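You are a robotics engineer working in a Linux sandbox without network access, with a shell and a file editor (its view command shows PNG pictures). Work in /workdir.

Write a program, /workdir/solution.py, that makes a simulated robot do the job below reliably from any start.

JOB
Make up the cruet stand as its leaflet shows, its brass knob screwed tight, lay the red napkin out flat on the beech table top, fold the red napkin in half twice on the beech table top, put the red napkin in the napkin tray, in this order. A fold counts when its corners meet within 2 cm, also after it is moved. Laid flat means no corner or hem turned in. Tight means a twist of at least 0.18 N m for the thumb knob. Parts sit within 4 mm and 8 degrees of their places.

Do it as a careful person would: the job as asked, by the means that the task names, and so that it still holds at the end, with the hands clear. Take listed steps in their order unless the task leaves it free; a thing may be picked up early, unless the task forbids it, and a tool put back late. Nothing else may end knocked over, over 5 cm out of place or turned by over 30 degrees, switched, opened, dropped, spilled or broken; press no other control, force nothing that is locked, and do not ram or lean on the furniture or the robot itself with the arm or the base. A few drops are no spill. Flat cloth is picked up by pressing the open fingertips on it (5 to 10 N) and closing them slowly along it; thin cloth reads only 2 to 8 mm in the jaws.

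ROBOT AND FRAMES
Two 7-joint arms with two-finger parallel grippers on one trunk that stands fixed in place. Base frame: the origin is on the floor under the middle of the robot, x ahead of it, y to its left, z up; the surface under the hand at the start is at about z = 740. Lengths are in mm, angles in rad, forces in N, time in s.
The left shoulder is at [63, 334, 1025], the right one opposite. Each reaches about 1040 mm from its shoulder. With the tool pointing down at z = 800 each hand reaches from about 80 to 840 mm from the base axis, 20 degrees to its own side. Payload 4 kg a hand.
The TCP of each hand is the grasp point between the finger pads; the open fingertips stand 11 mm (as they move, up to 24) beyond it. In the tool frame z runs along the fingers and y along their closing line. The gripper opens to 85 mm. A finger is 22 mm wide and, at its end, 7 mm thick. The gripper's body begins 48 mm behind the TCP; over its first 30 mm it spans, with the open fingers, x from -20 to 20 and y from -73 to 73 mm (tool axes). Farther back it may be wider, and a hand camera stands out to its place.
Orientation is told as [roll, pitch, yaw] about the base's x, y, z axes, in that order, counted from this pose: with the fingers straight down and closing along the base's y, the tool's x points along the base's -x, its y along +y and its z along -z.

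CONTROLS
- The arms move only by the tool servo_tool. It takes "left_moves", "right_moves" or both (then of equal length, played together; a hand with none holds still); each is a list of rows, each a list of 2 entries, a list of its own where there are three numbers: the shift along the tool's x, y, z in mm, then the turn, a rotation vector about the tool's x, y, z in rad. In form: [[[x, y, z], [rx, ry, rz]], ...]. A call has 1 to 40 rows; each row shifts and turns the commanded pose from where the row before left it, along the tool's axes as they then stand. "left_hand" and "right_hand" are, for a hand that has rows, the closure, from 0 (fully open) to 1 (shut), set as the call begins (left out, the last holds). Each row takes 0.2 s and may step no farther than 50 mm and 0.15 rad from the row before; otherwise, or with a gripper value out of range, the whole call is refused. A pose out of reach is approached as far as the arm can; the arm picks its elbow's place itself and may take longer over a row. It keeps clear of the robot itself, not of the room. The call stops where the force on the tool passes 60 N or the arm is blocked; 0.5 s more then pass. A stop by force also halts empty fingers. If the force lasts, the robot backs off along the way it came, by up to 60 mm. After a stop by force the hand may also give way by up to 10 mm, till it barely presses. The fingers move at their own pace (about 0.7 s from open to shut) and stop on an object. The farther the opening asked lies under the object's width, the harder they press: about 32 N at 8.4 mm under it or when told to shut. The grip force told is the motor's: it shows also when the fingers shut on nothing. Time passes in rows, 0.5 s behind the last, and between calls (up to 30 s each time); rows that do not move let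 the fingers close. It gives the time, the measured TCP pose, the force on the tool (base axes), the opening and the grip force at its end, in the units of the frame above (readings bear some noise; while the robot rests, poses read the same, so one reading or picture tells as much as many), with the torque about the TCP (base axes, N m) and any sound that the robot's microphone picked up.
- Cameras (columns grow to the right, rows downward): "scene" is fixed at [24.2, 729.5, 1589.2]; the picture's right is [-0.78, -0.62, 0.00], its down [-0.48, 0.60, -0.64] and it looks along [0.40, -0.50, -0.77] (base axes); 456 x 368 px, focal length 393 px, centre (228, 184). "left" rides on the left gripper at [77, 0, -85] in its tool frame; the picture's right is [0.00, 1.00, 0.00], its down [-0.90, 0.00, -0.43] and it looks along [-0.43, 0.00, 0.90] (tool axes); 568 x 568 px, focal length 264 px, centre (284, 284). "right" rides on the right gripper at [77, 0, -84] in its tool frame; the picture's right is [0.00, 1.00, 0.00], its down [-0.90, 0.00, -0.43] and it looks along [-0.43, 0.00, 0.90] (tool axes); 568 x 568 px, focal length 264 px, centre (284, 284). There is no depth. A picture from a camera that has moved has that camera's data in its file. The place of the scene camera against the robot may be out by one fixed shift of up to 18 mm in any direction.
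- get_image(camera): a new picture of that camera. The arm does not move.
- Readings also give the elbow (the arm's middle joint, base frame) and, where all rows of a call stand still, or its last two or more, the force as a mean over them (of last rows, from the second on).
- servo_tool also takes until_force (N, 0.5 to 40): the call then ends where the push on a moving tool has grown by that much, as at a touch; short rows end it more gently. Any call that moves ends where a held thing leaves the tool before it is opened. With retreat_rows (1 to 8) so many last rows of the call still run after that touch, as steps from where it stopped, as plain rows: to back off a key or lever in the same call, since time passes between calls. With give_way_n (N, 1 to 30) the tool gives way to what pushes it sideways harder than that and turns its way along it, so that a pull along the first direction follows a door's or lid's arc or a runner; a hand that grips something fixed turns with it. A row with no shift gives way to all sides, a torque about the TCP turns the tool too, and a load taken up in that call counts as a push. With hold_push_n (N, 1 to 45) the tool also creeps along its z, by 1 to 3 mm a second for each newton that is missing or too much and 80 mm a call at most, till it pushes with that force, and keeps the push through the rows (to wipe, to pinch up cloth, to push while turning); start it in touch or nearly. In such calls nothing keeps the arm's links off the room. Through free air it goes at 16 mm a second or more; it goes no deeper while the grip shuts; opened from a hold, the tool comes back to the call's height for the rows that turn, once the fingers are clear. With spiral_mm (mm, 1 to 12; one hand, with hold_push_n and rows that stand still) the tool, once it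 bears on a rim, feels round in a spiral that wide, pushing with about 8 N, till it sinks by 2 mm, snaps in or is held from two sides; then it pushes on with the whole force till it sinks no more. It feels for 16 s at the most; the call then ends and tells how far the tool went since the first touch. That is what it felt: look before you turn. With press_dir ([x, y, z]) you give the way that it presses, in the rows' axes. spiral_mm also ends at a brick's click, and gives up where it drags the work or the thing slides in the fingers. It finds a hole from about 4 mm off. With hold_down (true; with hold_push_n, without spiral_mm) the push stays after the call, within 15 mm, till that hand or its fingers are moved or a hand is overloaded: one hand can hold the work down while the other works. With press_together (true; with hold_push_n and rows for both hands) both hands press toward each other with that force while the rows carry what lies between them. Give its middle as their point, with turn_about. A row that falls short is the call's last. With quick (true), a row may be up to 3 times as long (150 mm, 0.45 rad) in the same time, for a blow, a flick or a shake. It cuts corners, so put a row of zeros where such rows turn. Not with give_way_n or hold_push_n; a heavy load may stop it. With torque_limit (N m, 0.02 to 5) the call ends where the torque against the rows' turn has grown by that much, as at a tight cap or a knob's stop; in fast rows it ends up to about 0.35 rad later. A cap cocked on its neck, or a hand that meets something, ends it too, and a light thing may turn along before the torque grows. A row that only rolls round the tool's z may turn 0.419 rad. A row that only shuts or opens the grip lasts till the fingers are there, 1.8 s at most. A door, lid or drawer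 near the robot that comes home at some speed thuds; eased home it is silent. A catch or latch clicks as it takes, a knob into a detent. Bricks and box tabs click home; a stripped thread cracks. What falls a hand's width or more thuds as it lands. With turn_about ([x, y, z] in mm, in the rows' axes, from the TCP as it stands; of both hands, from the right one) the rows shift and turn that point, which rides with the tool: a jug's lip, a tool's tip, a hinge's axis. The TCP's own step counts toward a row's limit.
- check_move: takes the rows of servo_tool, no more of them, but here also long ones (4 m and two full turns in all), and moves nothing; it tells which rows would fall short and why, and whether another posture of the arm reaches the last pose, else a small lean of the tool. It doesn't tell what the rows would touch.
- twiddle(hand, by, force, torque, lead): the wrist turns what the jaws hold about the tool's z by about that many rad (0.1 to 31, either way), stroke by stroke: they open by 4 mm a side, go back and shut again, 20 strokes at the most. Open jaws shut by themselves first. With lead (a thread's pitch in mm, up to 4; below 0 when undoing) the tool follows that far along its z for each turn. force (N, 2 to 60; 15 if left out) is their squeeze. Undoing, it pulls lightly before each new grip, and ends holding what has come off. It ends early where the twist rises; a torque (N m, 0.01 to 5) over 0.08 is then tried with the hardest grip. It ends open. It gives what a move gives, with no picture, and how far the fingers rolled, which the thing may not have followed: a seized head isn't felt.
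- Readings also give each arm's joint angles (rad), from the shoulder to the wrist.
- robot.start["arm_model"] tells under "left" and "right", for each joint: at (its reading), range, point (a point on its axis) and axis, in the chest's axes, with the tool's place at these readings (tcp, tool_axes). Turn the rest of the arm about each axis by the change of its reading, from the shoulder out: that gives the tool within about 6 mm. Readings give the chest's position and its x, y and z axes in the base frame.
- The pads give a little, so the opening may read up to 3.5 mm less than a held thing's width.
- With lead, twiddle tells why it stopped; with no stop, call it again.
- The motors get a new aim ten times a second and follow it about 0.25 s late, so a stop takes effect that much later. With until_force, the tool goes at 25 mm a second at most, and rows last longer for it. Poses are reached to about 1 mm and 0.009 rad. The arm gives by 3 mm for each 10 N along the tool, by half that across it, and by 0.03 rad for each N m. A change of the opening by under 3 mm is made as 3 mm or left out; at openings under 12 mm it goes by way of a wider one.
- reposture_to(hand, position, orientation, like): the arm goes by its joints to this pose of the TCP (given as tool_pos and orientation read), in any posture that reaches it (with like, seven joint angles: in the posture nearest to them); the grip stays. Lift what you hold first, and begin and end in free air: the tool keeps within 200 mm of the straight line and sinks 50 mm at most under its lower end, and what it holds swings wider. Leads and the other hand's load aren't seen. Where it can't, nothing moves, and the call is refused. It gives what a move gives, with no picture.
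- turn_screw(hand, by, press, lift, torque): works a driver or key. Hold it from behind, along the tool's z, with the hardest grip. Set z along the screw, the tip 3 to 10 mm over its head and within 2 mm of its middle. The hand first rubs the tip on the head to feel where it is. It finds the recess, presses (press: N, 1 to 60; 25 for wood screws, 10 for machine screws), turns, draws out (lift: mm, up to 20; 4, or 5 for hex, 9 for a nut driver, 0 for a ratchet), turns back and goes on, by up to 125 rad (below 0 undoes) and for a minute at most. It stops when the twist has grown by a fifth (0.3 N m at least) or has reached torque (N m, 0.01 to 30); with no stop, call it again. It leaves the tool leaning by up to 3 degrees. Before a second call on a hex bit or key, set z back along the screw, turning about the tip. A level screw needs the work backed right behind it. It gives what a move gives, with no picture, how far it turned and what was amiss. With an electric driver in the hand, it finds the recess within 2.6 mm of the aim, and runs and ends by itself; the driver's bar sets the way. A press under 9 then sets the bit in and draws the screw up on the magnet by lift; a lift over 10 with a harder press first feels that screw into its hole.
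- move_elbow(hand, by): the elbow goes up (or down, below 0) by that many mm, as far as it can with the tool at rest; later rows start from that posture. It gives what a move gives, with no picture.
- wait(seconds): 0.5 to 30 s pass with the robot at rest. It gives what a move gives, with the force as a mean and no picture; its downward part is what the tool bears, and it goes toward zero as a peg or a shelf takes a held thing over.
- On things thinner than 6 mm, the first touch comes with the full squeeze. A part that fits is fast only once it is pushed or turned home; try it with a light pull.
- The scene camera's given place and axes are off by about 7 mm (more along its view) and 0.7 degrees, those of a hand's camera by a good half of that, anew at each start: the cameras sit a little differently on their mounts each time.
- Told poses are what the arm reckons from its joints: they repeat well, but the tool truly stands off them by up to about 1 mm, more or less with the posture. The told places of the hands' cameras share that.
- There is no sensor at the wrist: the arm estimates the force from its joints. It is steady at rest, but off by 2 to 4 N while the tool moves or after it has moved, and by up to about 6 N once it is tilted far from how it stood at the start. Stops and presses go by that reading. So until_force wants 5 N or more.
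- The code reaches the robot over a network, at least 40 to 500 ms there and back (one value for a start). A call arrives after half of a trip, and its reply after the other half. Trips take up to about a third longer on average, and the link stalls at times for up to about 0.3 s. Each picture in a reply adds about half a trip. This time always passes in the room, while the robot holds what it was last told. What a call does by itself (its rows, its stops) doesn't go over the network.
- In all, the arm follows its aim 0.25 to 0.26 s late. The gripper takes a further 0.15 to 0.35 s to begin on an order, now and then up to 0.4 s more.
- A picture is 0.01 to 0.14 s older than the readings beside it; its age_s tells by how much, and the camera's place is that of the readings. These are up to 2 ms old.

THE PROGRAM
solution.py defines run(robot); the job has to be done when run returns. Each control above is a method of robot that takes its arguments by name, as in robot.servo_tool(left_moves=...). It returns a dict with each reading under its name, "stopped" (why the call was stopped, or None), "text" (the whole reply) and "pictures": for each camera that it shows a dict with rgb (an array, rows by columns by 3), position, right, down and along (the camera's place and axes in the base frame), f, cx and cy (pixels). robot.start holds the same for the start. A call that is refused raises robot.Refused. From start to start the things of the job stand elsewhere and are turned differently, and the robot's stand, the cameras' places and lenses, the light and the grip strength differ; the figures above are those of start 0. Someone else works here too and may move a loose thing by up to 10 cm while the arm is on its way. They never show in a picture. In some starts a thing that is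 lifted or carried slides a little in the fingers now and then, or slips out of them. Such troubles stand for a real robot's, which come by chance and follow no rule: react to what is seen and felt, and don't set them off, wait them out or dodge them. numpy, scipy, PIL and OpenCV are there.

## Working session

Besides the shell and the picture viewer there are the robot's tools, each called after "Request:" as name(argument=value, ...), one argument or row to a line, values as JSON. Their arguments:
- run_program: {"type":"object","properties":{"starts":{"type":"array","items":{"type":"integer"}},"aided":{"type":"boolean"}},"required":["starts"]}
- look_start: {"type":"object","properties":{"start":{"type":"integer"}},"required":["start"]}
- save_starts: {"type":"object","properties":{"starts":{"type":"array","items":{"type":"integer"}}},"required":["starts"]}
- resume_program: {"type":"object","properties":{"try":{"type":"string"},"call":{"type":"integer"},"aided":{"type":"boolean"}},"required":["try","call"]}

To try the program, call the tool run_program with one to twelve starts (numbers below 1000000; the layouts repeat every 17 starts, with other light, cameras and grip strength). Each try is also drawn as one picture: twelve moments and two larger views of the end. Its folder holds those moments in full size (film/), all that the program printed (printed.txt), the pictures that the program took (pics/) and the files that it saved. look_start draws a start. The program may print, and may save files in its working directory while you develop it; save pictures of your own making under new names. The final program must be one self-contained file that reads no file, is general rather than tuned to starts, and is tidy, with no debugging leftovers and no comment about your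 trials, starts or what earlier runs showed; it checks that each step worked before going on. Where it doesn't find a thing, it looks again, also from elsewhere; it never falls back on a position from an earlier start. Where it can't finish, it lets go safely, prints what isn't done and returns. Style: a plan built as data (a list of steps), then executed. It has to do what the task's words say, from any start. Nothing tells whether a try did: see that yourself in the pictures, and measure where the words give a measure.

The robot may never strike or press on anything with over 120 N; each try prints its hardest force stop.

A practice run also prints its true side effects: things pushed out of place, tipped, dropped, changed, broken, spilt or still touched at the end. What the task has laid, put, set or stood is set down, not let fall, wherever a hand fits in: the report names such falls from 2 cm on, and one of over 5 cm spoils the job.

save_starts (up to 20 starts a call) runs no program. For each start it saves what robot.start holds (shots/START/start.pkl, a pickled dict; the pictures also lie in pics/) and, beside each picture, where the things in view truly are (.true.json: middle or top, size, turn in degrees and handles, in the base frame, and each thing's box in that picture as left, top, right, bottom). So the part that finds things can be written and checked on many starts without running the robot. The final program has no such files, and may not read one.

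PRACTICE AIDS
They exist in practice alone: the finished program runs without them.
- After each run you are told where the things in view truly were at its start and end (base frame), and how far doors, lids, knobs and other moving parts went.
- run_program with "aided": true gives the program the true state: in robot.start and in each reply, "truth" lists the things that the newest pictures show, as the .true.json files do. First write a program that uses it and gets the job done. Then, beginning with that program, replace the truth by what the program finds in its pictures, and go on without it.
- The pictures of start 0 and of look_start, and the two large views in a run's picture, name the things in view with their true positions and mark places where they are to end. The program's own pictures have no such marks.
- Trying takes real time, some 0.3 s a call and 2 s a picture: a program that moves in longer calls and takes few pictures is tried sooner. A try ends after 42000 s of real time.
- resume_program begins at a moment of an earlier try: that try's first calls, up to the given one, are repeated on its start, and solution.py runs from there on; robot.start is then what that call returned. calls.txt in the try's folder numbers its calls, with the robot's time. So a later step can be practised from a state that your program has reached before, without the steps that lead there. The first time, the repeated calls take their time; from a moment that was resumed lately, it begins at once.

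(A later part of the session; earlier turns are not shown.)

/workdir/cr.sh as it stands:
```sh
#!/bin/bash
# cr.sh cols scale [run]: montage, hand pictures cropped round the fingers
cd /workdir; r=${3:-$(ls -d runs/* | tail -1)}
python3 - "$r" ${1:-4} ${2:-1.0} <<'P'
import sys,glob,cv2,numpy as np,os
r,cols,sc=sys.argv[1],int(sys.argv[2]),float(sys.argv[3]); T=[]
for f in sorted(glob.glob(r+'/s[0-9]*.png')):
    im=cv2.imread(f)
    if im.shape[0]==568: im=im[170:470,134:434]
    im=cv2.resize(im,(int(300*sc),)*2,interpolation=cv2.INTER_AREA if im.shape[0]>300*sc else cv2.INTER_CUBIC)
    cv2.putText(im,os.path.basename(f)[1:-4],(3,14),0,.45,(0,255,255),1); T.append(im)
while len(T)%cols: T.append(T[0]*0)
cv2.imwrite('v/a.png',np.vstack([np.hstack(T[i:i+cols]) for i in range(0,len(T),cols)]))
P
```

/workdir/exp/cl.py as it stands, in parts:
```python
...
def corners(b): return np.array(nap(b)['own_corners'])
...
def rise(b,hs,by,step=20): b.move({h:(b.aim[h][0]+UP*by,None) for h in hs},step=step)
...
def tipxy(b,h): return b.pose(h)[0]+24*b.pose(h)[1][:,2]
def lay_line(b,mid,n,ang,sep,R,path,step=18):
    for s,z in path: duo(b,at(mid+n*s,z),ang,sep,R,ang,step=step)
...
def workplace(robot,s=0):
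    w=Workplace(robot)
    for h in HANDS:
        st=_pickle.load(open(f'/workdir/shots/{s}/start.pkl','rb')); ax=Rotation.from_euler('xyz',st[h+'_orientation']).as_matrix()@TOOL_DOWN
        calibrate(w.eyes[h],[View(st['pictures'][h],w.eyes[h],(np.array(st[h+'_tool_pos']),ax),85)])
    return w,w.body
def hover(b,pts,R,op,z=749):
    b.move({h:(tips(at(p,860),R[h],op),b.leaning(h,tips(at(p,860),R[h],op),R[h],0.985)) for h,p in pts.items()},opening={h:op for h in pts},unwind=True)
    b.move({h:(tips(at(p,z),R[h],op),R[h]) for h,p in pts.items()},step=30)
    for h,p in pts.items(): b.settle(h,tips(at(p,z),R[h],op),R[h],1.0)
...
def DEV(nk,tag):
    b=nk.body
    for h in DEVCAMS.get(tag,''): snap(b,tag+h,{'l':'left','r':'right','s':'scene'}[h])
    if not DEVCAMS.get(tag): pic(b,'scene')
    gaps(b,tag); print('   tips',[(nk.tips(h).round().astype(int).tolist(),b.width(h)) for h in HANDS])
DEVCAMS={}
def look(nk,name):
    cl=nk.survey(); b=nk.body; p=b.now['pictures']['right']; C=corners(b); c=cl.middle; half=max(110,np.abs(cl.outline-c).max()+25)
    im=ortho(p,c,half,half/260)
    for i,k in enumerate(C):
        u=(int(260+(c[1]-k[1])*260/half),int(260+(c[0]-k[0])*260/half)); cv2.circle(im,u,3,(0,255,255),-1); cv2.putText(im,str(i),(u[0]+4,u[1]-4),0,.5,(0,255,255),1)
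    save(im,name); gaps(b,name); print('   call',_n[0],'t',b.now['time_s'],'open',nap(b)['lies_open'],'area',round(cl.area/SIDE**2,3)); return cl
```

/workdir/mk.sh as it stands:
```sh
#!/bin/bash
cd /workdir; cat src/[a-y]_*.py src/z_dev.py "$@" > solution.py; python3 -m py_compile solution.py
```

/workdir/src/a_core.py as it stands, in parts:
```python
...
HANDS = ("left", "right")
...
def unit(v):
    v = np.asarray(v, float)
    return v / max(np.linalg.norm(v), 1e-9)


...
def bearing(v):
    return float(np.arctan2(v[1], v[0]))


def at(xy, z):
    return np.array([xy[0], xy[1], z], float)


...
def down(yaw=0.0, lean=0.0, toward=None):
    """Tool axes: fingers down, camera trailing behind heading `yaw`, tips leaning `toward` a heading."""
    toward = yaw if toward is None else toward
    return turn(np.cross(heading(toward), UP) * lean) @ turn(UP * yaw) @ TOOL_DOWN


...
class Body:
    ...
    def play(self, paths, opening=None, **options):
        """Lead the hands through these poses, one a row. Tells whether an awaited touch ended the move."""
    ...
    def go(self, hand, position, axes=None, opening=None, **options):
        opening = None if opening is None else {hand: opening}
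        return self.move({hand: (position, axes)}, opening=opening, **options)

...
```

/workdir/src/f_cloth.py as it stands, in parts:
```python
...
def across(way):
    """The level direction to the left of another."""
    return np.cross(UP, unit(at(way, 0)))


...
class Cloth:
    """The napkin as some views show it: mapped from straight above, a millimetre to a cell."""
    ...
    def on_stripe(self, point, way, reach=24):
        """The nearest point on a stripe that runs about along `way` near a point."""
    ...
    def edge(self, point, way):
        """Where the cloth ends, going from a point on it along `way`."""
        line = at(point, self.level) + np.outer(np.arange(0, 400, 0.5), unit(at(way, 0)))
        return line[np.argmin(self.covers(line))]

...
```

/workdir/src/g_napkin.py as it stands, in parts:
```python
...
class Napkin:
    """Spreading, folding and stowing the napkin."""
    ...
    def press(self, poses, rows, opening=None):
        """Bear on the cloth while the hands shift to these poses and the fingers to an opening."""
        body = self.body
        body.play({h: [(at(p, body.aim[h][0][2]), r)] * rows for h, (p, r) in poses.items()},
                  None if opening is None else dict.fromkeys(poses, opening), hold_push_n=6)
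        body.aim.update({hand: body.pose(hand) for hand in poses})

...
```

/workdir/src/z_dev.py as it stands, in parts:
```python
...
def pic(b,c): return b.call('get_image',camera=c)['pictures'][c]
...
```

Request:
resume_program(
  try="029_start0",
  call=183,
  aided=true,
)

```text
start 0: the program ran to its end; ended at 476 s after 26 calls; force stops 0; side effects: none; picture: runs/052_start0/film.png
truly, at the start (base frame, mm): cruet stand middle [625.0, 358.0, 803.0], turned -108.0 degrees; handle post middle [487.0, 543.0, 796.0], turned -90.0 degrees; salt shaker middle [344.0, 370.0, 778.0], turned -42.0 degrees; pepper shaker middle [376.0, 288.0, 778.0], turned 62.0 degrees; sesame oil cruet middle [481.0, 378.0, 784.0], turned -110.0 degrees; rice vinegar cruet middle [376.0, 443.0, 784.0], turned -11.0 degrees; thumb knob middle [441.0, 585.0, 751.0], turned -153.0 degrees; red napkin middle [765.0, -213.0, 770.0], its own corners [[749.0, -84.0, 759.0], [663.0, -251.0, 756.0], [801.0, -341.0, 757.0], [862.0, -172.0, 757.0]], 32% lying open; beech table top top [648.0, 100.0, 740.0], turned -90.0 degrees; napkin tray top [458.0, -220.0, 745.0], turned -90.0 degrees; napkin tray middle [458.0, -220.0, 754.0], turned -90.0 degrees; peg board middle [457.0, 543.0, 755.0], turned -90.0 degrees; leaflet middle [848.0, 332.0, 873.0], turned -89.0 degrees
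truly, at the end (base frame, mm): cruet stand middle [625.0, 358.0, 803.0], turned -108.0 degrees; handle post middle [487.0, 543.0, 796.0], turned -90.0 degrees; salt shaker middle [344.0, 370.0, 778.0], turned -42.0 degrees; pepper shaker middle [376.0, 288.0, 778.0], turned 62.0 degrees; sesame oil cruet middle [481.0, 378.0, 784.0], turned -110.0 degrees; rice vinegar cruet middle [376.0, 443.0, 784.0], turned -11.0 degrees; thumb knob middle [441.0, 585.0, 751.0], turned -153.0 degrees; red napkin middle [559.0, 93.0, 743.0], its own corners [[494.0, 260.0, 743.0], [485.0, 253.0, 752.0], [476.0, -61.0, 741.0], [486.0, -58.0, 741.0]], 52% lying open; beech table top top [648.0, 100.0, 740.0], turned -90.0 degrees; napkin tray top [458.0, -220.0, 745.0], turned -90.0 degrees; peg board middle [457.0, 543.0, 755.0], turned -90.0 degrees; napkin tray middle [458.0, -220.0, 754.0], turned -90.0 degrees
start    [[472, 254, 743], [465, 247, 753], [455, -67, 741], [465, -64, 741]] gaps [14, 10, 318, 314, 321, 311]
adrag0   [[479, 257, 744], [473, 250, 755], [462, -65, 741], [472, -62, 741]] gaps [14, 10, 319, 315, 322, 312]
   tips [([503, 220, 742], 0.0), ([492, -35, 742], 0.0)]
adrag1   [[485, 261, 744], [479, 253, 755], [468, -63, 741], [478, -60, 741]] gaps [14, 10, 321, 316, 324, 313]
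   tips [([509, 223, 742], 0.0), ([498, -33, 742], 0.0)]
aoff     [[484, 261, 743], [475, 253, 752], [466, -63, 741], [476, -59, 741]] gaps [15, 10, 320, 316, 324, 312]
   tips [([509, 224, 764], 0.0), ([499, -34, 765], 0.0)]
bdrag0   [[491, 260, 744], [482, 251, 754], [471, -61, 741], [480, -58, 741]] gaps [16, 9, 318, 312, 321, 309]
   tips [([511, 223, 742], 0.0), ([502, -32, 742], 0.0)]
bdrag1   [[496, 260, 744], [487, 251, 754], [478, -61, 741], [487, -58, 741]] gaps [16, 9, 318, 312, 321, 309]
   tips [([516, 223, 742], 0.0), ([509, -32, 742], 0.0)]
boff     [[494, 260, 743], [485, 253, 752], [476, -61, 741], [486, -58, 741]] gaps [14, 10, 318, 314, 321, 311]
   tips [([517, 223, 764], 0.0), ([509, -33, 764], 0.0)]
end      [[494, 260, 743], [485, 253, 752], [476, -61, 741], [486, -58, 741]] gaps [14, 10, 318, 314, 321, 311]
   call 26 t 475.8 open 0.52 area 0.477
```

```bash
cd /workdir
cat > exp/g6.py <<'E'
DEVCAMS.update(w48='r',w32='r',w16='r',shut='r',up='r',opened='r')
def run(robot):
    w,b=workplace(robot); nk=Napkin(w); pic(b,'right'); C=corners(b)
    m=at(C.mean(0),0); n=unit(at(C[2]+C[3]-C[0]-C[1],0)); e=across(n); ang=bearing(e)
    R={'left':down(ang+np.pi),'right':down(ang)}
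    b.go('right',at(m+e*10,900),R['right'],opening=85,unwind=True); cl=Cloth([w.look('right')],m+e*80)
    hem=cl.edge(cl.on_stripe(m+e*25,e),-e); spine=cl.edge(cl.on_stripe(m+e*130,e),e)
    pts={'right':cl.on_stripe(hem+e*26,e),'left':cl.on_stripe(spine-e*18,e)}; print(hem,pts)
    b.go('right',at(pts['right']-e*10,884),R['right'],opening=44)
    b.go('left',at(pts['left']+e*40+[0,100,0],900),R['left'],unwind=True)
    hover(b,pts,R,48); P={h:b.aim[h] for h in HANDS}; nk.press(P,6); DEV(nk,'w48')
    for op in (44,40,36,32,28,24,20,16):
        nk.press(P,1,op)
        if op%8==0: DEV(nk,f'w{op}')
    nk.press(P,3,0); DEV(nk,'shut')
    sep=float(np.linalg.norm((tipxy(b,'left')-tipxy(b,'right'))[:2])); m=(tipxy(b,'left')+tipxy(b,'right'))/2; ang=bearing(tipxy(b,'left')-tipxy(b,'right'))
    lay_line(b,m,n,ang,sep,R,[(0,790),(0,830),(-60,920)]); DEV(nk,'up')
    lay_line(b,m,n,ang,sep,R,[(-100,905),(-20,860),(70,790),(120,754)])
    b.play({h:[b.aim[h]] for h in HANDS},{h:44 for h in HANDS}); DEV(nk,'opened')
    rise(b,HANDS,60); nk.spot=np.array([520.,50,741]); look(nk,'end')
E
./mk.sh exp/cl.py exp/g6.py
```

```text
(no output)
```

Request:
resume_program(
  try="029_start0",
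  call=183,
  aided=true,
)

```text
start 0: the program ran to its end; ended at 492 s after 40 calls; force stops 0; side effects: none; picture: runs/053_start0/film.png
truly, at the start (base frame, mm): cruet stand middle [625.0, 358.0, 803.0], turned -108.0 degrees; handle post middle [487.0, 543.0, 796.0], turned -90.0 degrees; salt shaker middle [344.0, 370.0, 778.0], turned -42.0 degrees; pepper shaker middle [376.0, 288.0, 778.0], turned 62.0 degrees; sesame oil cruet middle [481.0, 378.0, 784.0], turned -110.0 degrees; rice vinegar cruet middle [376.0, 443.0, 784.0], turned -11.0 degrees; thumb knob middle [441.0, 585.0, 751.0], turned -153.0 degrees; red napkin middle [765.0, -213.0, 770.0], its own corners [[749.0, -84.0, 759.0], [663.0, -251.0, 756.0], [801.0, -341.0, 757.0], [862.0, -172.0, 757.0]], 32% lying open; beech table top top [648.0, 100.0, 740.0], turned -90.0 degrees; napkin tray top [458.0, -220.0, 745.0], turned -90.0 degrees; napkin tray middle [458.0, -220.0, 754.0], turned -90.0 degrees; peg board middle [457.0, 543.0, 755.0], turned -90.0 degrees; leaflet middle [848.0, 332.0, 873.0], turned -89.0 degrees
truly, at the end (base frame, mm): cruet stand middle [625.0, 358.0, 803.0], turned -108.0 degrees; handle post middle [487.0, 543.0, 796.0], turned -90.0 degrees; salt shaker middle [344.0, 370.0, 778.0], turned -42.0 degrees; pepper shaker middle [376.0, 288.0, 778.0], turned 62.0 degrees; sesame oil cruet middle [481.0, 378.0, 784.0], turned -110.0 degrees; rice vinegar cruet middle [376.0, 443.0, 784.0], turned -11.0 degrees; thumb knob middle [441.0, 585.0, 751.0], turned -153.0 degrees; red napkin middle [571.0, 38.0, 747.0], its own corners [[641.0, 162.0, 745.0], [454.0, 103.0, 750.0], [459.0, 92.0, 741.0], [606.0, 107.0, 740.0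]], 36% lying open; beech table top top [648.0, 100.0, 740.0], turned -90.0 degrees; napkin tray top [458.0, -220.0, 745.0], turned -90.0 degrees; peg board middle [457.0, 543.0, 755.0], turned -90.0 degrees; napkin tray middle [458.0, -220.0, 754.0], turned -90.0 degrees
[450.70110324  90.86372476 741.        ] {'right': array([476.65136879,  88.66515291, 741.        ]), 'left': array([588.93591307,  79.14248971, 741.        ])}
w48      [[472, 253, 744], [465, 246, 753], [455, -66, 741], [465, -63, 741]] gaps [13, 10, 316, 312, 319, 309]
   tips [([590, 80, 742], 48.5), ([477, 88, 742], 48.5)]
w40      [[474, 251, 744], [466, 244, 753], [452, -61, 741], [462, -59, 741]] gaps [13, 10, 310, 305, 312, 303]
   tips [([588, 79, 743], 40.3), ([477, 89, 742], 40.3)]
w32      [[473, 248, 743], [464, 240, 752], [452, -58, 741], [462, -56, 741]] gaps [15, 10, 304, 298, 306, 296]
   tips [([587, 79, 742], 32.3), ([477, 88, 742], 32.0)]
w24      [[474, 247, 743], [465, 238, 752], [450, -52, 741], [463, -54, 741]] gaps [15, 13, 301, 290, 299, 292]
   tips [([587, 80, 742], 24.1), ([476, 90, 742], 24.4)]
w16      [[476, 246, 744], [464, 234, 751], [451, -48, 741], [464, -54, 741]] gaps [18, 14, 300, 282, 295, 288]
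   tips [([587, 80, 742], 15.8), ([477, 89, 742], 16.5)]
shut     [[478, 246, 744], [462, 229, 750], [451, -47, 741], [465, -56, 741]] gaps [24, 16, 302, 276, 294, 285]
   tips [([587, 80, 742], 2.0), ([476, 90, 742], 2.0)]
up       [[583, 184, 748], [460, 160, 779], [465, 148, 776], [583, 116, 741]] gaps [129, 127, 68, 13, 126, 136]
   tips [([589, 140, 920], 1.7), ([477, 150, 919], 2.0)]
opened   [[641, 162, 745], [454, 103, 750], [459, 92, 741], [606, 107, 740]] gaps [196, 147, 65, 15, 195, 152]
   tips [([585, -40, 756], 43.6), ([472, -31, 757], 44.6)]
end      [[641, 162, 745], [454, 103, 750], [459, 92, 741], [606, 107, 740]] gaps [196, 147, 65, 15, 195, 152]
   call 40 t 491.3 open 0.36 area 0.33
```

```bash
cd /workdir && ./cr.sh 4 1.2
```

```text
(no output)
```

View /workdir/v/a.png

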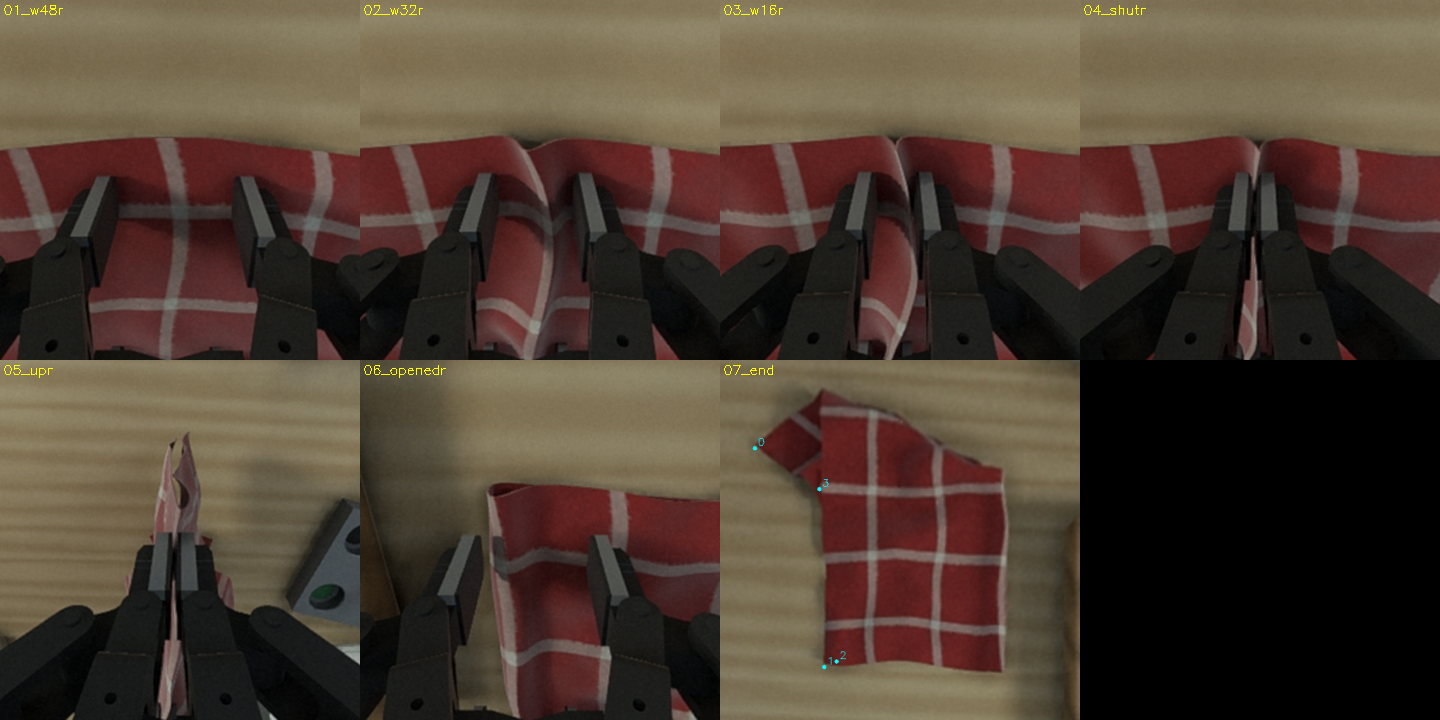

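```bash
cd /workdir
python3 - <<'E'
s=open('exp/g6.py').read()
s=s.replace("""    for op in (44,40,36,32,28,24,20,16):
        nk.press(P,1,op)
        if op%8==0: DEV(nk,f'w{op}')
    nk.press(P,3,0); DEV(nk,'shut')
""","""    for op in (44,40,36,32): nk.press(P,1,op)
    DEV(nk,'w32'); rise(b,HANDS,4); DEV(nk,'risen')
    for op in (24,16,0):
        b.play({h:[b.aim[h]] for h in HANDS},{h:op for h in HANDS}); DEV(nk,f'w{op}')
""").replace("w48='r',w32='r',w16='r',shut='r'","w32='r',risen='r',w24='r',w16='r',w0='r'")
open('exp/g6.py','w').write(s)
E
./mk.sh exp/cl.py exp/g6.py
```

```text
(no output)
```

Request:
resume_program(
  try="029_start0",
  call=183,
  aided=true,
)

```text
start 0: the program ran to its end; ended at 493 s after 40 calls; force stops 0; side effects: none; picture: runs/054_start0/film.png
truly, at the start (base frame, mm): cruet stand middle [625.0, 358.0, 803.0], turned -108.0 degrees; handle post middle [487.0, 543.0, 796.0], turned -90.0 degrees; salt shaker middle [344.0, 370.0, 778.0], turned -42.0 degrees; pepper shaker middle [376.0, 288.0, 778.0], turned 62.0 degrees; sesame oil cruet middle [481.0, 378.0, 784.0], turned -110.0 degrees; rice vinegar cruet middle [376.0, 443.0, 784.0], turned -11.0 degrees; thumb knob middle [441.0, 585.0, 751.0], turned -153.0 degrees; red napkin middle [765.0, -213.0, 770.0], its own corners [[749.0, -84.0, 759.0], [663.0, -251.0, 756.0], [801.0, -341.0, 757.0], [862.0, -172.0, 757.0]], 32% lying open; beech table top top [648.0, 100.0, 740.0], turned -90.0 degrees; napkin tray top [458.0, -220.0, 745.0], turned -90.0 degrees; napkin tray middle [458.0, -220.0, 754.0], turned -90.0 degrees; peg board middle [457.0, 543.0, 755.0], turned -90.0 degrees; leaflet middle [848.0, 332.0, 873.0], turned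 -89.0 degrees
truly, at the end (base frame, mm): cruet stand middle [625.0, 358.0, 803.0], turned -108.0 degrees; handle post middle [487.0, 543.0, 796.0], turned -90.0 degrees; salt shaker middle [344.0, 370.0, 778.0], turned -42.0 degrees; pepper shaker middle [376.0, 288.0, 778.0], turned 62.0 degrees; sesame oil cruet middle [481.0, 378.0, 784.0], turned -110.0 degrees; rice vinegar cruet middle [376.0, 443.0, 784.0], turned -11.0 degrees; thumb knob middle [441.0, 585.0, 751.0], turned -153.0 degrees; red napkin middle [573.0, 39.0, 747.0], its own corners [[643.0, 167.0, 744.0], [448.0, 100.0, 749.0], [455.0, 91.0, 741.0], [629.0, 84.0, 740.0]], 38% lying open; beech table top top [648.0, 100.0, 740.0], turned -90.0 degrees; napkin tray top [458.0, -220.0, 745.0], turned -90.0 degrees; peg board middle [457.0, 543.0, 755.0], turned -90.0 degrees; napkin tray middle [458.0, -220.0, 754.0], turned -90.0 degrees
[449.70146482  90.89061377 741.        ] {'right': array([475.65173036,  88.69204192, 741.        ]), 'left': array([588.43609386,  79.15593422, 741.        ])}
w48      [[472, 253, 744], [465, 246, 753], [455, -66, 741], [465, -63, 741]] gaps [13, 10, 316, 312, 319, 309]
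   tips [([589, 79, 742], 48.5), ([476, 88, 742], 48.5)]
w32      [[473, 249, 744], [465, 241, 753], [451, -57, 741], [462, -55, 741]] gaps [14, 11, 304, 298, 306, 296]
   tips [([586, 79, 743], 32.3), ([476, 89, 742], 32.3)]
risen    [[472, 248, 743], [463, 241, 752], [453, -57, 741], [463, -55, 741]] gaps [14, 10, 303, 298, 305, 296]
   tips [([586, 81, 742], 32.0), ([474, 88, 743], 32.0)]
w24      [[472, 248, 744], [459, 236, 751], [453, -53, 741], [465, -54, 741]] gaps [19, 12, 302, 289, 301, 290]
   tips [([586, 82, 742], 22.4), ([474, 88, 742], 22.4)]
w16      [[473, 248, 744], [458, 233, 749], [452, -49, 741], [467, -54, 741]] gaps [21, 15, 302, 282, 297, 287]
   tips [([586, 82, 742], 15.5), ([474, 89, 742], 15.2)]
w0       [[474, 248, 744], [458, 229, 750], [454, -49, 741], [469, -55, 741]] gaps [25, 16, 303, 278, 297, 284]
   tips [([586, 82, 742], 1.7), ([474, 88, 742], 2.0)]
up       [[585, 193, 748], [459, 146, 779], [460, 140, 776], [621, 107, 741]] gaps [138, 168, 93, 6, 138, 170]
   tips [([588, 143, 919], 1.7), ([476, 148, 919], 2.0)]
opened   [[643, 167, 744], [448, 100, 749], [455, 91, 741], [629, 84, 740]] gaps [206, 174, 84, 13, 202, 181]
   tips [([582, -37, 755], 44.6), ([471, -31, 756], 43.9)]
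end      [[643, 167, 744], [448, 100, 749], [455, 91, 741], [629, 84, 740]] gaps [206, 174, 84, 13, 202, 181]
   call 40 t 492.6 open 0.38 area 0.352
```

```bash
cd /workdir && ./cr.sh 4 1.1
```

```text
(no output)
```

View /workdir/v/a.png

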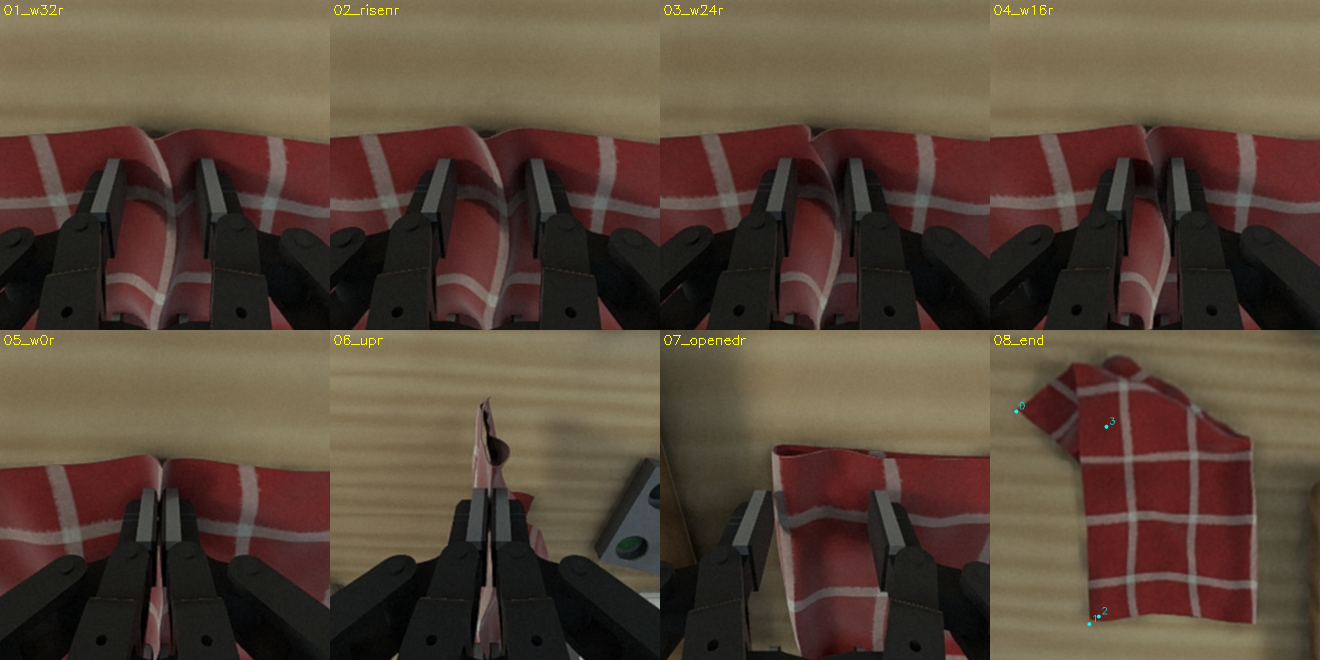

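```bash
cd /workdir; ls; wc -l src/*.py exp/*.py | tail -40
```

```text
__pycache__
cal016.pkl
cr.sh
ds.py
exp
lib0.py
lib1.py
m.py
mk.sh
mont.py
pics
pv.py
runs
sh.sh
shots
solution.py
src
start0
truth.py
v
   258 src/a_core.py
   219 src/b_vision.py
   378 src/c_things.py
    61 src/d_place.py
   493 src/e_cruet.py
    59 src/f_cloth.py
    95 src/g_napkin.py
    38 src/z_dev.py
    55 exp/c1.py
    76 exp/c2.py
    21 exp/c3.py
    41 exp/c4.py
   155 exp/cl.py
   137 exp/common.py
    20 exp/e1.py
    18 exp/e10.py
    24 exp/e2.py
    20 exp/e3.py
     8 exp/e4.py
     8 exp/e5.py
    13 exp/e6.py
     8 exp/e7.py
     8 exp/e8.py
    18 exp/e9.py
    19 exp/f1.py
    21 exp/f2.py
    23 exp/g1.py
    24 exp/g2.py
     8 exp/g3.py
    12 exp/g4.py
    18 exp/g5.py
    20 exp/g6.py
     4 exp/k1.py
  2380 total
```

```bash
cd /workdir; cat src/a_core.py
```

```text
"""Cruet stand and napkin: assemble the stand, then spread, fold and stow the napkin."""
import itertools

import cv2
import numpy as np
from scipy import ndimage, optimize
from scipy.spatial.transform import Rotation

HANDS = ("left", "right")
UP = np.array([0.0, 0.0, 1.0])
TOOL_DOWN = np.diag([-1.0, 1.0, -1.0])
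STILL = [[0.0, 0.0, 0.0], [0.0, 0.0, 0.0]]
FULL_OPENING = 85.0


class Failed(Exception):
    """A step did not work out; the plan may try it again."""


class OutOfReach(Failed):
    """An arm fell short of a pose."""


# ---------------------------------------------------------------- geometry

def unit(v):
    v = np.asarray(v, float)
    return v / max(np.linalg.norm(v), 1e-9)


def turn(rotvec):
    return Rotation.from_rotvec(rotvec).as_matrix()


def rotvec_of(matrix):
    return Rotation.from_matrix(matrix).as_rotvec()


def wrap(angle):
    return (angle + np.pi) % (2 * np.pi) - np.pi


def heading(angle):
    return np.array([np.cos(angle), np.sin(angle), 0.0])


def bearing(v):
    return float(np.arctan2(v[1], v[0]))


def at(xy, z):
    return np.array([xy[0], xy[1], z], float)


def apart(a, b):
    return float(np.hypot(a[0] - b[0], a[1] - b[1]))


def down(yaw=0.0, lean=0.0, toward=None):
    """Tool axes: fingers down, camera trailing behind heading `yaw`, tips leaning `toward` a heading."""
    toward = yaw if toward is None else toward
    return turn(np.cross(heading(toward), UP) * lean) @ turn(UP * yaw) @ TOOL_DOWN


def tip_reach(opening):
    """How far the fingertips stand beyond the TCP at this opening."""
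    return float(np.interp(opening, [0, 20, 36, 50, 65, 85], [24.0, 23.8, 22.5, 20.5, 17.5, 11.0]))


# ---------------------------------------------------------------- arm model

class Arm:
    """Kinematics of one arm, to foresee what it reaches and how its wrist winds up."""

    def __init__(self, model, chest):
        self.zero = np.array(model["at"])
        self.limit = np.array(model["range"])
        self.points = np.array(model["point"]) + chest
        self.axes = np.array([unit(a) for a in model["axis"]])
        self.tcp = np.array(model["tcp"]) + chest
        self.tool = Rotation.from_matrix(np.array(model["tool_axes"]).T).as_matrix()
        self.shoulder = self.points[1]

    def forward(self, q):
        spins = turn(self.axes * (q - self.zero)[:, None])
        rot, shift, points, axes = np.eye(3), np.zeros(3), [], []
        for spin, point, axis in zip(spins, self.points, self.axes):
            points.append(rot @ point + shift)
            axes.append(rot @ axis)
            shift = shift + rot @ (point - spin @ point)
            rot = rot @ spin
        return rot @ self.tcp + shift, rot @ self.tool, np.array(points), np.array(axes)

    def follow(self, q, poses):
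        """Joint angles after tracking these poses with an endless last joint, and the worst miss in mm."""
        q, worst = np.array(q, float), 0.0
        low, high = self.limit[:6, 0] + 0.05, self.limit[:6, 1] - 0.05
        low[3] = 0.25
        for position, axes in poses:
            for _ in range(8):
                p, r, points, joints = self.forward(q)
                error = np.r_[(position - p) / 300, rotvec_of(axes @ r.T)]
                if np.linalg.norm(error) < 0.004:
                    break
                jac = np.vstack([np.cross(joints, p - points).T / 300, joints.T])
                ease = np.r_[np.clip(np.minimum(q[:6] - low, high - q[:6]) / 0.3, 0.15, 1), 1]
                step = ease * (jac.T @ np.linalg.solve(jac * ease @ jac.T + 2e-3 * np.eye(6), error))
                q += step / max(1.0, np.abs(step).max() / 0.4)
                q[:6] = np.clip(q[:6], low, high)
            worst = max(worst, 300 * np.linalg.norm(error))
        return q, worst

    def stretch(self, position, axes):
        """Share of the arm's length that it takes to put the wrist behind this pose."""
        hand = np.linalg.norm(self.tcp - self.points[5])
        length = np.linalg.norm(self.points[3] - self.points[1]) + np.linalg.norm(self.points[5] - self.points[3])
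        return np.linalg.norm(position - hand * axes[:, 2] - self.shoulder) / length


# ---------------------------------------------------------------- motion

def glide(start, end, count, spin=0):
    """Poses on the straight way from one pose to another, with `spin` more full turns of the wrist."""
    swing = rotvec_of(start[1].T @ end[1])
    return [(start[0] + (end[0] - start[0]) * t, start[1] @ turn(swing * t) @ turn(UP * 2 * np.pi * spin * t))
            for t in np.arange(1, count + 1) / count]


def rows_along(start, path):
    """The servo rows that lead from a pose through these others."""
    return [[(r.T @ (position - p)).tolist(), rotvec_of(r.T @ axes).tolist()]
            for (p, r), (position, axes) in zip([start, *path], path)]


def rows_needed(start, end, step, spin=0, swing=0.14):
    twist = rotvec_of(start[1].T @ end[1])
    angle = np.hypot(np.linalg.norm(twist[:2]), twist[2] + 2 * np.pi * spin)
    if spin:
        angle += np.linalg.norm(twist[:2])
    return int(max(1, np.ceil(np.linalg.norm(end[0] - start[0]) / step), np.ceil(angle / swing)))


class Body:
    """The robot's two hands: readings, the poses last commanded, and moves in the base frame."""

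    def __init__(self, robot):
        self.robot = robot
        self.now = dict(robot.start)
        chest = np.array(self.now["chest position"], float)
        self.arms = {h: Arm(robot.start["arm_model"][h], chest) for h in HANDS}
        self.aim = {h: self.pose(h) for h in HANDS}
        self.first_joints = {h: self.joints(h) for h in HANDS}

    def pose(self, hand):
        axes = Rotation.from_euler("xyz", self.now[hand + "_orientation"]).as_matrix() @ TOOL_DOWN
        return np.array(self.now[hand + "_tool_pos"], float), axes

    def width(self, hand):
        return self.now[hand + "_grip_width"]

    def force(self, hand):
        return np.array(self.now[hand + "_wrist_force"], float)

    def joints(self, hand):
        return np.array(self.now[hand + "_joint angles"], float)

    def call(self, control, **arguments):
        reply = getattr(self.robot, control)(**arguments)
        self.now.update(reply)
        return reply

    def play(self, paths, opening=None, **options):
        """Lead the hands through these poses, one a row. Tells whether an awaited touch ended the move."""
        for hand, width in (opening or {}).items():
            options[hand + "_hand"] = float(np.clip(1 - width / FULL_OPENING, 0, 1))
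        total = len(next(iter(paths.values())))
        for first in range(0, total, 40):
            moves = {}
            for hand, path in paths.items():
                moves[hand + "_moves"] = rows_along(self.aim[hand], path[first:first + 40])
                self.aim[hand] = path[first:first + 40][-1]
            reply = self.call("servo_tool", **moves, **options)
            stopped = reply["stopped"]
            for hand in paths:
                (p, r), (aim_p, aim_r) = self.pose(hand), self.aim[hand]
                miss = max(np.linalg.norm(p - aim_p), 100 * np.linalg.norm(rotvec_of(r.T @ aim_r)))
                if stopped or miss > 2.5:
                    self.aim[hand] = (p, r)
                if miss > 10 and not stopped and any(hand in key and "out of reach" in key for key in reply):
                    raise OutOfReach(f"the {hand} hand cannot reach {np.round(aim_p)}")
            if stopped and ("spiral_mm" in options or "until_force" in options and "changed by" in stopped):
                return True
            if stopped:
                raise Failed(stopped)
        return False

    def reaches(self, hand, poses):
        """Ask the robot whether the hand gets through these poses from where it is."""
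        reply = self.robot.check_move(**{hand + "_moves": rows_along(self.aim[hand], poses)})
        return "fall short" not in reply["text"]

    def untangle(self, hand):
        """Bring an arm whose wrist is at its end back into its first posture, fingers down."""
        position = self.pose(hand)[0]
        try:
            self.call("reposture_to", hand=hand, position=at(position, max(position[2] + 60, 1000)).tolist(),
                      orientation=[0, 0, 0], like=self.first_joints[hand].tolist())
        except self.robot.Refused as refusal:
            raise Failed(f"the {hand} arm is stuck") from refusal
        self.aim[hand] = self.pose(hand)

    def foresee(self, hand, poses):
        """Joint angles and worst miss if the hand went through these poses by the short way."""
        way, last = [], self.aim[hand]
        for pose in poses:
            way += glide(last, pose, rows_needed(last, pose, 80, swing=0.35))
            last = pose
        return self.arms[hand].follow(self.joints(hand), way)

    def move(self, goals, step=45.0, swing=0.14, unwind=False, then=(), **options):
        """Move hands straight to {hand: (position, axes)}; with `unwind` the wrist may go the long way round."""
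        goals = {h: (np.array(p, float), self.aim[h][1] if r is None else r) for h, (p, r) in goals.items()}
        spins = dict.fromkeys(goals, 0)
        if unwind:
            for hand, goal in goals.items():
                wrist = [self.foresee(hand, [goal, *then][:n + 1])[0][6] for n in range(len(then) + 1)]
                middle = (max(wrist) + min(wrist)) / 2
                if np.abs(wrist).max() > 2.9 and abs(middle) > np.pi:
                    arm = self.arms[hand]
                    spins[hand] = -int(np.sign(middle) * np.sign(arm.axes[6] @ arm.tool[:, 2]))
        count = max(rows_needed(self.aim[h], g, step, spins[h], swing) for h, g in goals.items())
        return self.play({h: glide(self.aim[h], g, count, spins[h]) for h, g in goals.items()}, **options)

    def go(self, hand, position, axes=None, opening=None, **options):
        opening = None if opening is None else {hand: opening}
        return self.move({hand: (position, axes)}, opening=opening, **options)

    def shift(self, hand, by, **options):
        return self.go(hand, self.aim[hand][0] + np.array(by, float), **options)

    def jaws(self, hand, opening, rows=1, **options):
        return self.play({hand: [self.aim[hand]] * rows}, {hand: opening}, **options)

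    def leaning(self, hand, position, axes, most=0.97):
        """These axes, with the fingers leaned away from the shoulder as far as it takes to reach a position."""
        arm = self.arms[hand]
        hinge = np.cross(heading(bearing(position - arm.shoulder)), UP)
        leaned = [turn(hinge * lean) @ axes for lean in np.arange(0, 0.9, 0.04)]
        return next((r for r in leaned if arm.stretch(position, r) < most), leaned[-1])

    def settle(self, hand, position, axes, within=0.6):
        """Trim the commanded pose till the measured one is where it should be."""
        for _ in range(4):
            p, r = self.pose(hand)
            if np.linalg.norm(position - p) < within and np.linalg.norm(rotvec_of(r.T @ axes)) < 0.008:
                break
            aim_p, aim_r = self.aim[hand]
            self.go(hand, aim_p + 0.8 * (position - p), turn(0.8 * rotvec_of(axes @ r.T)) @ aim_r)
```

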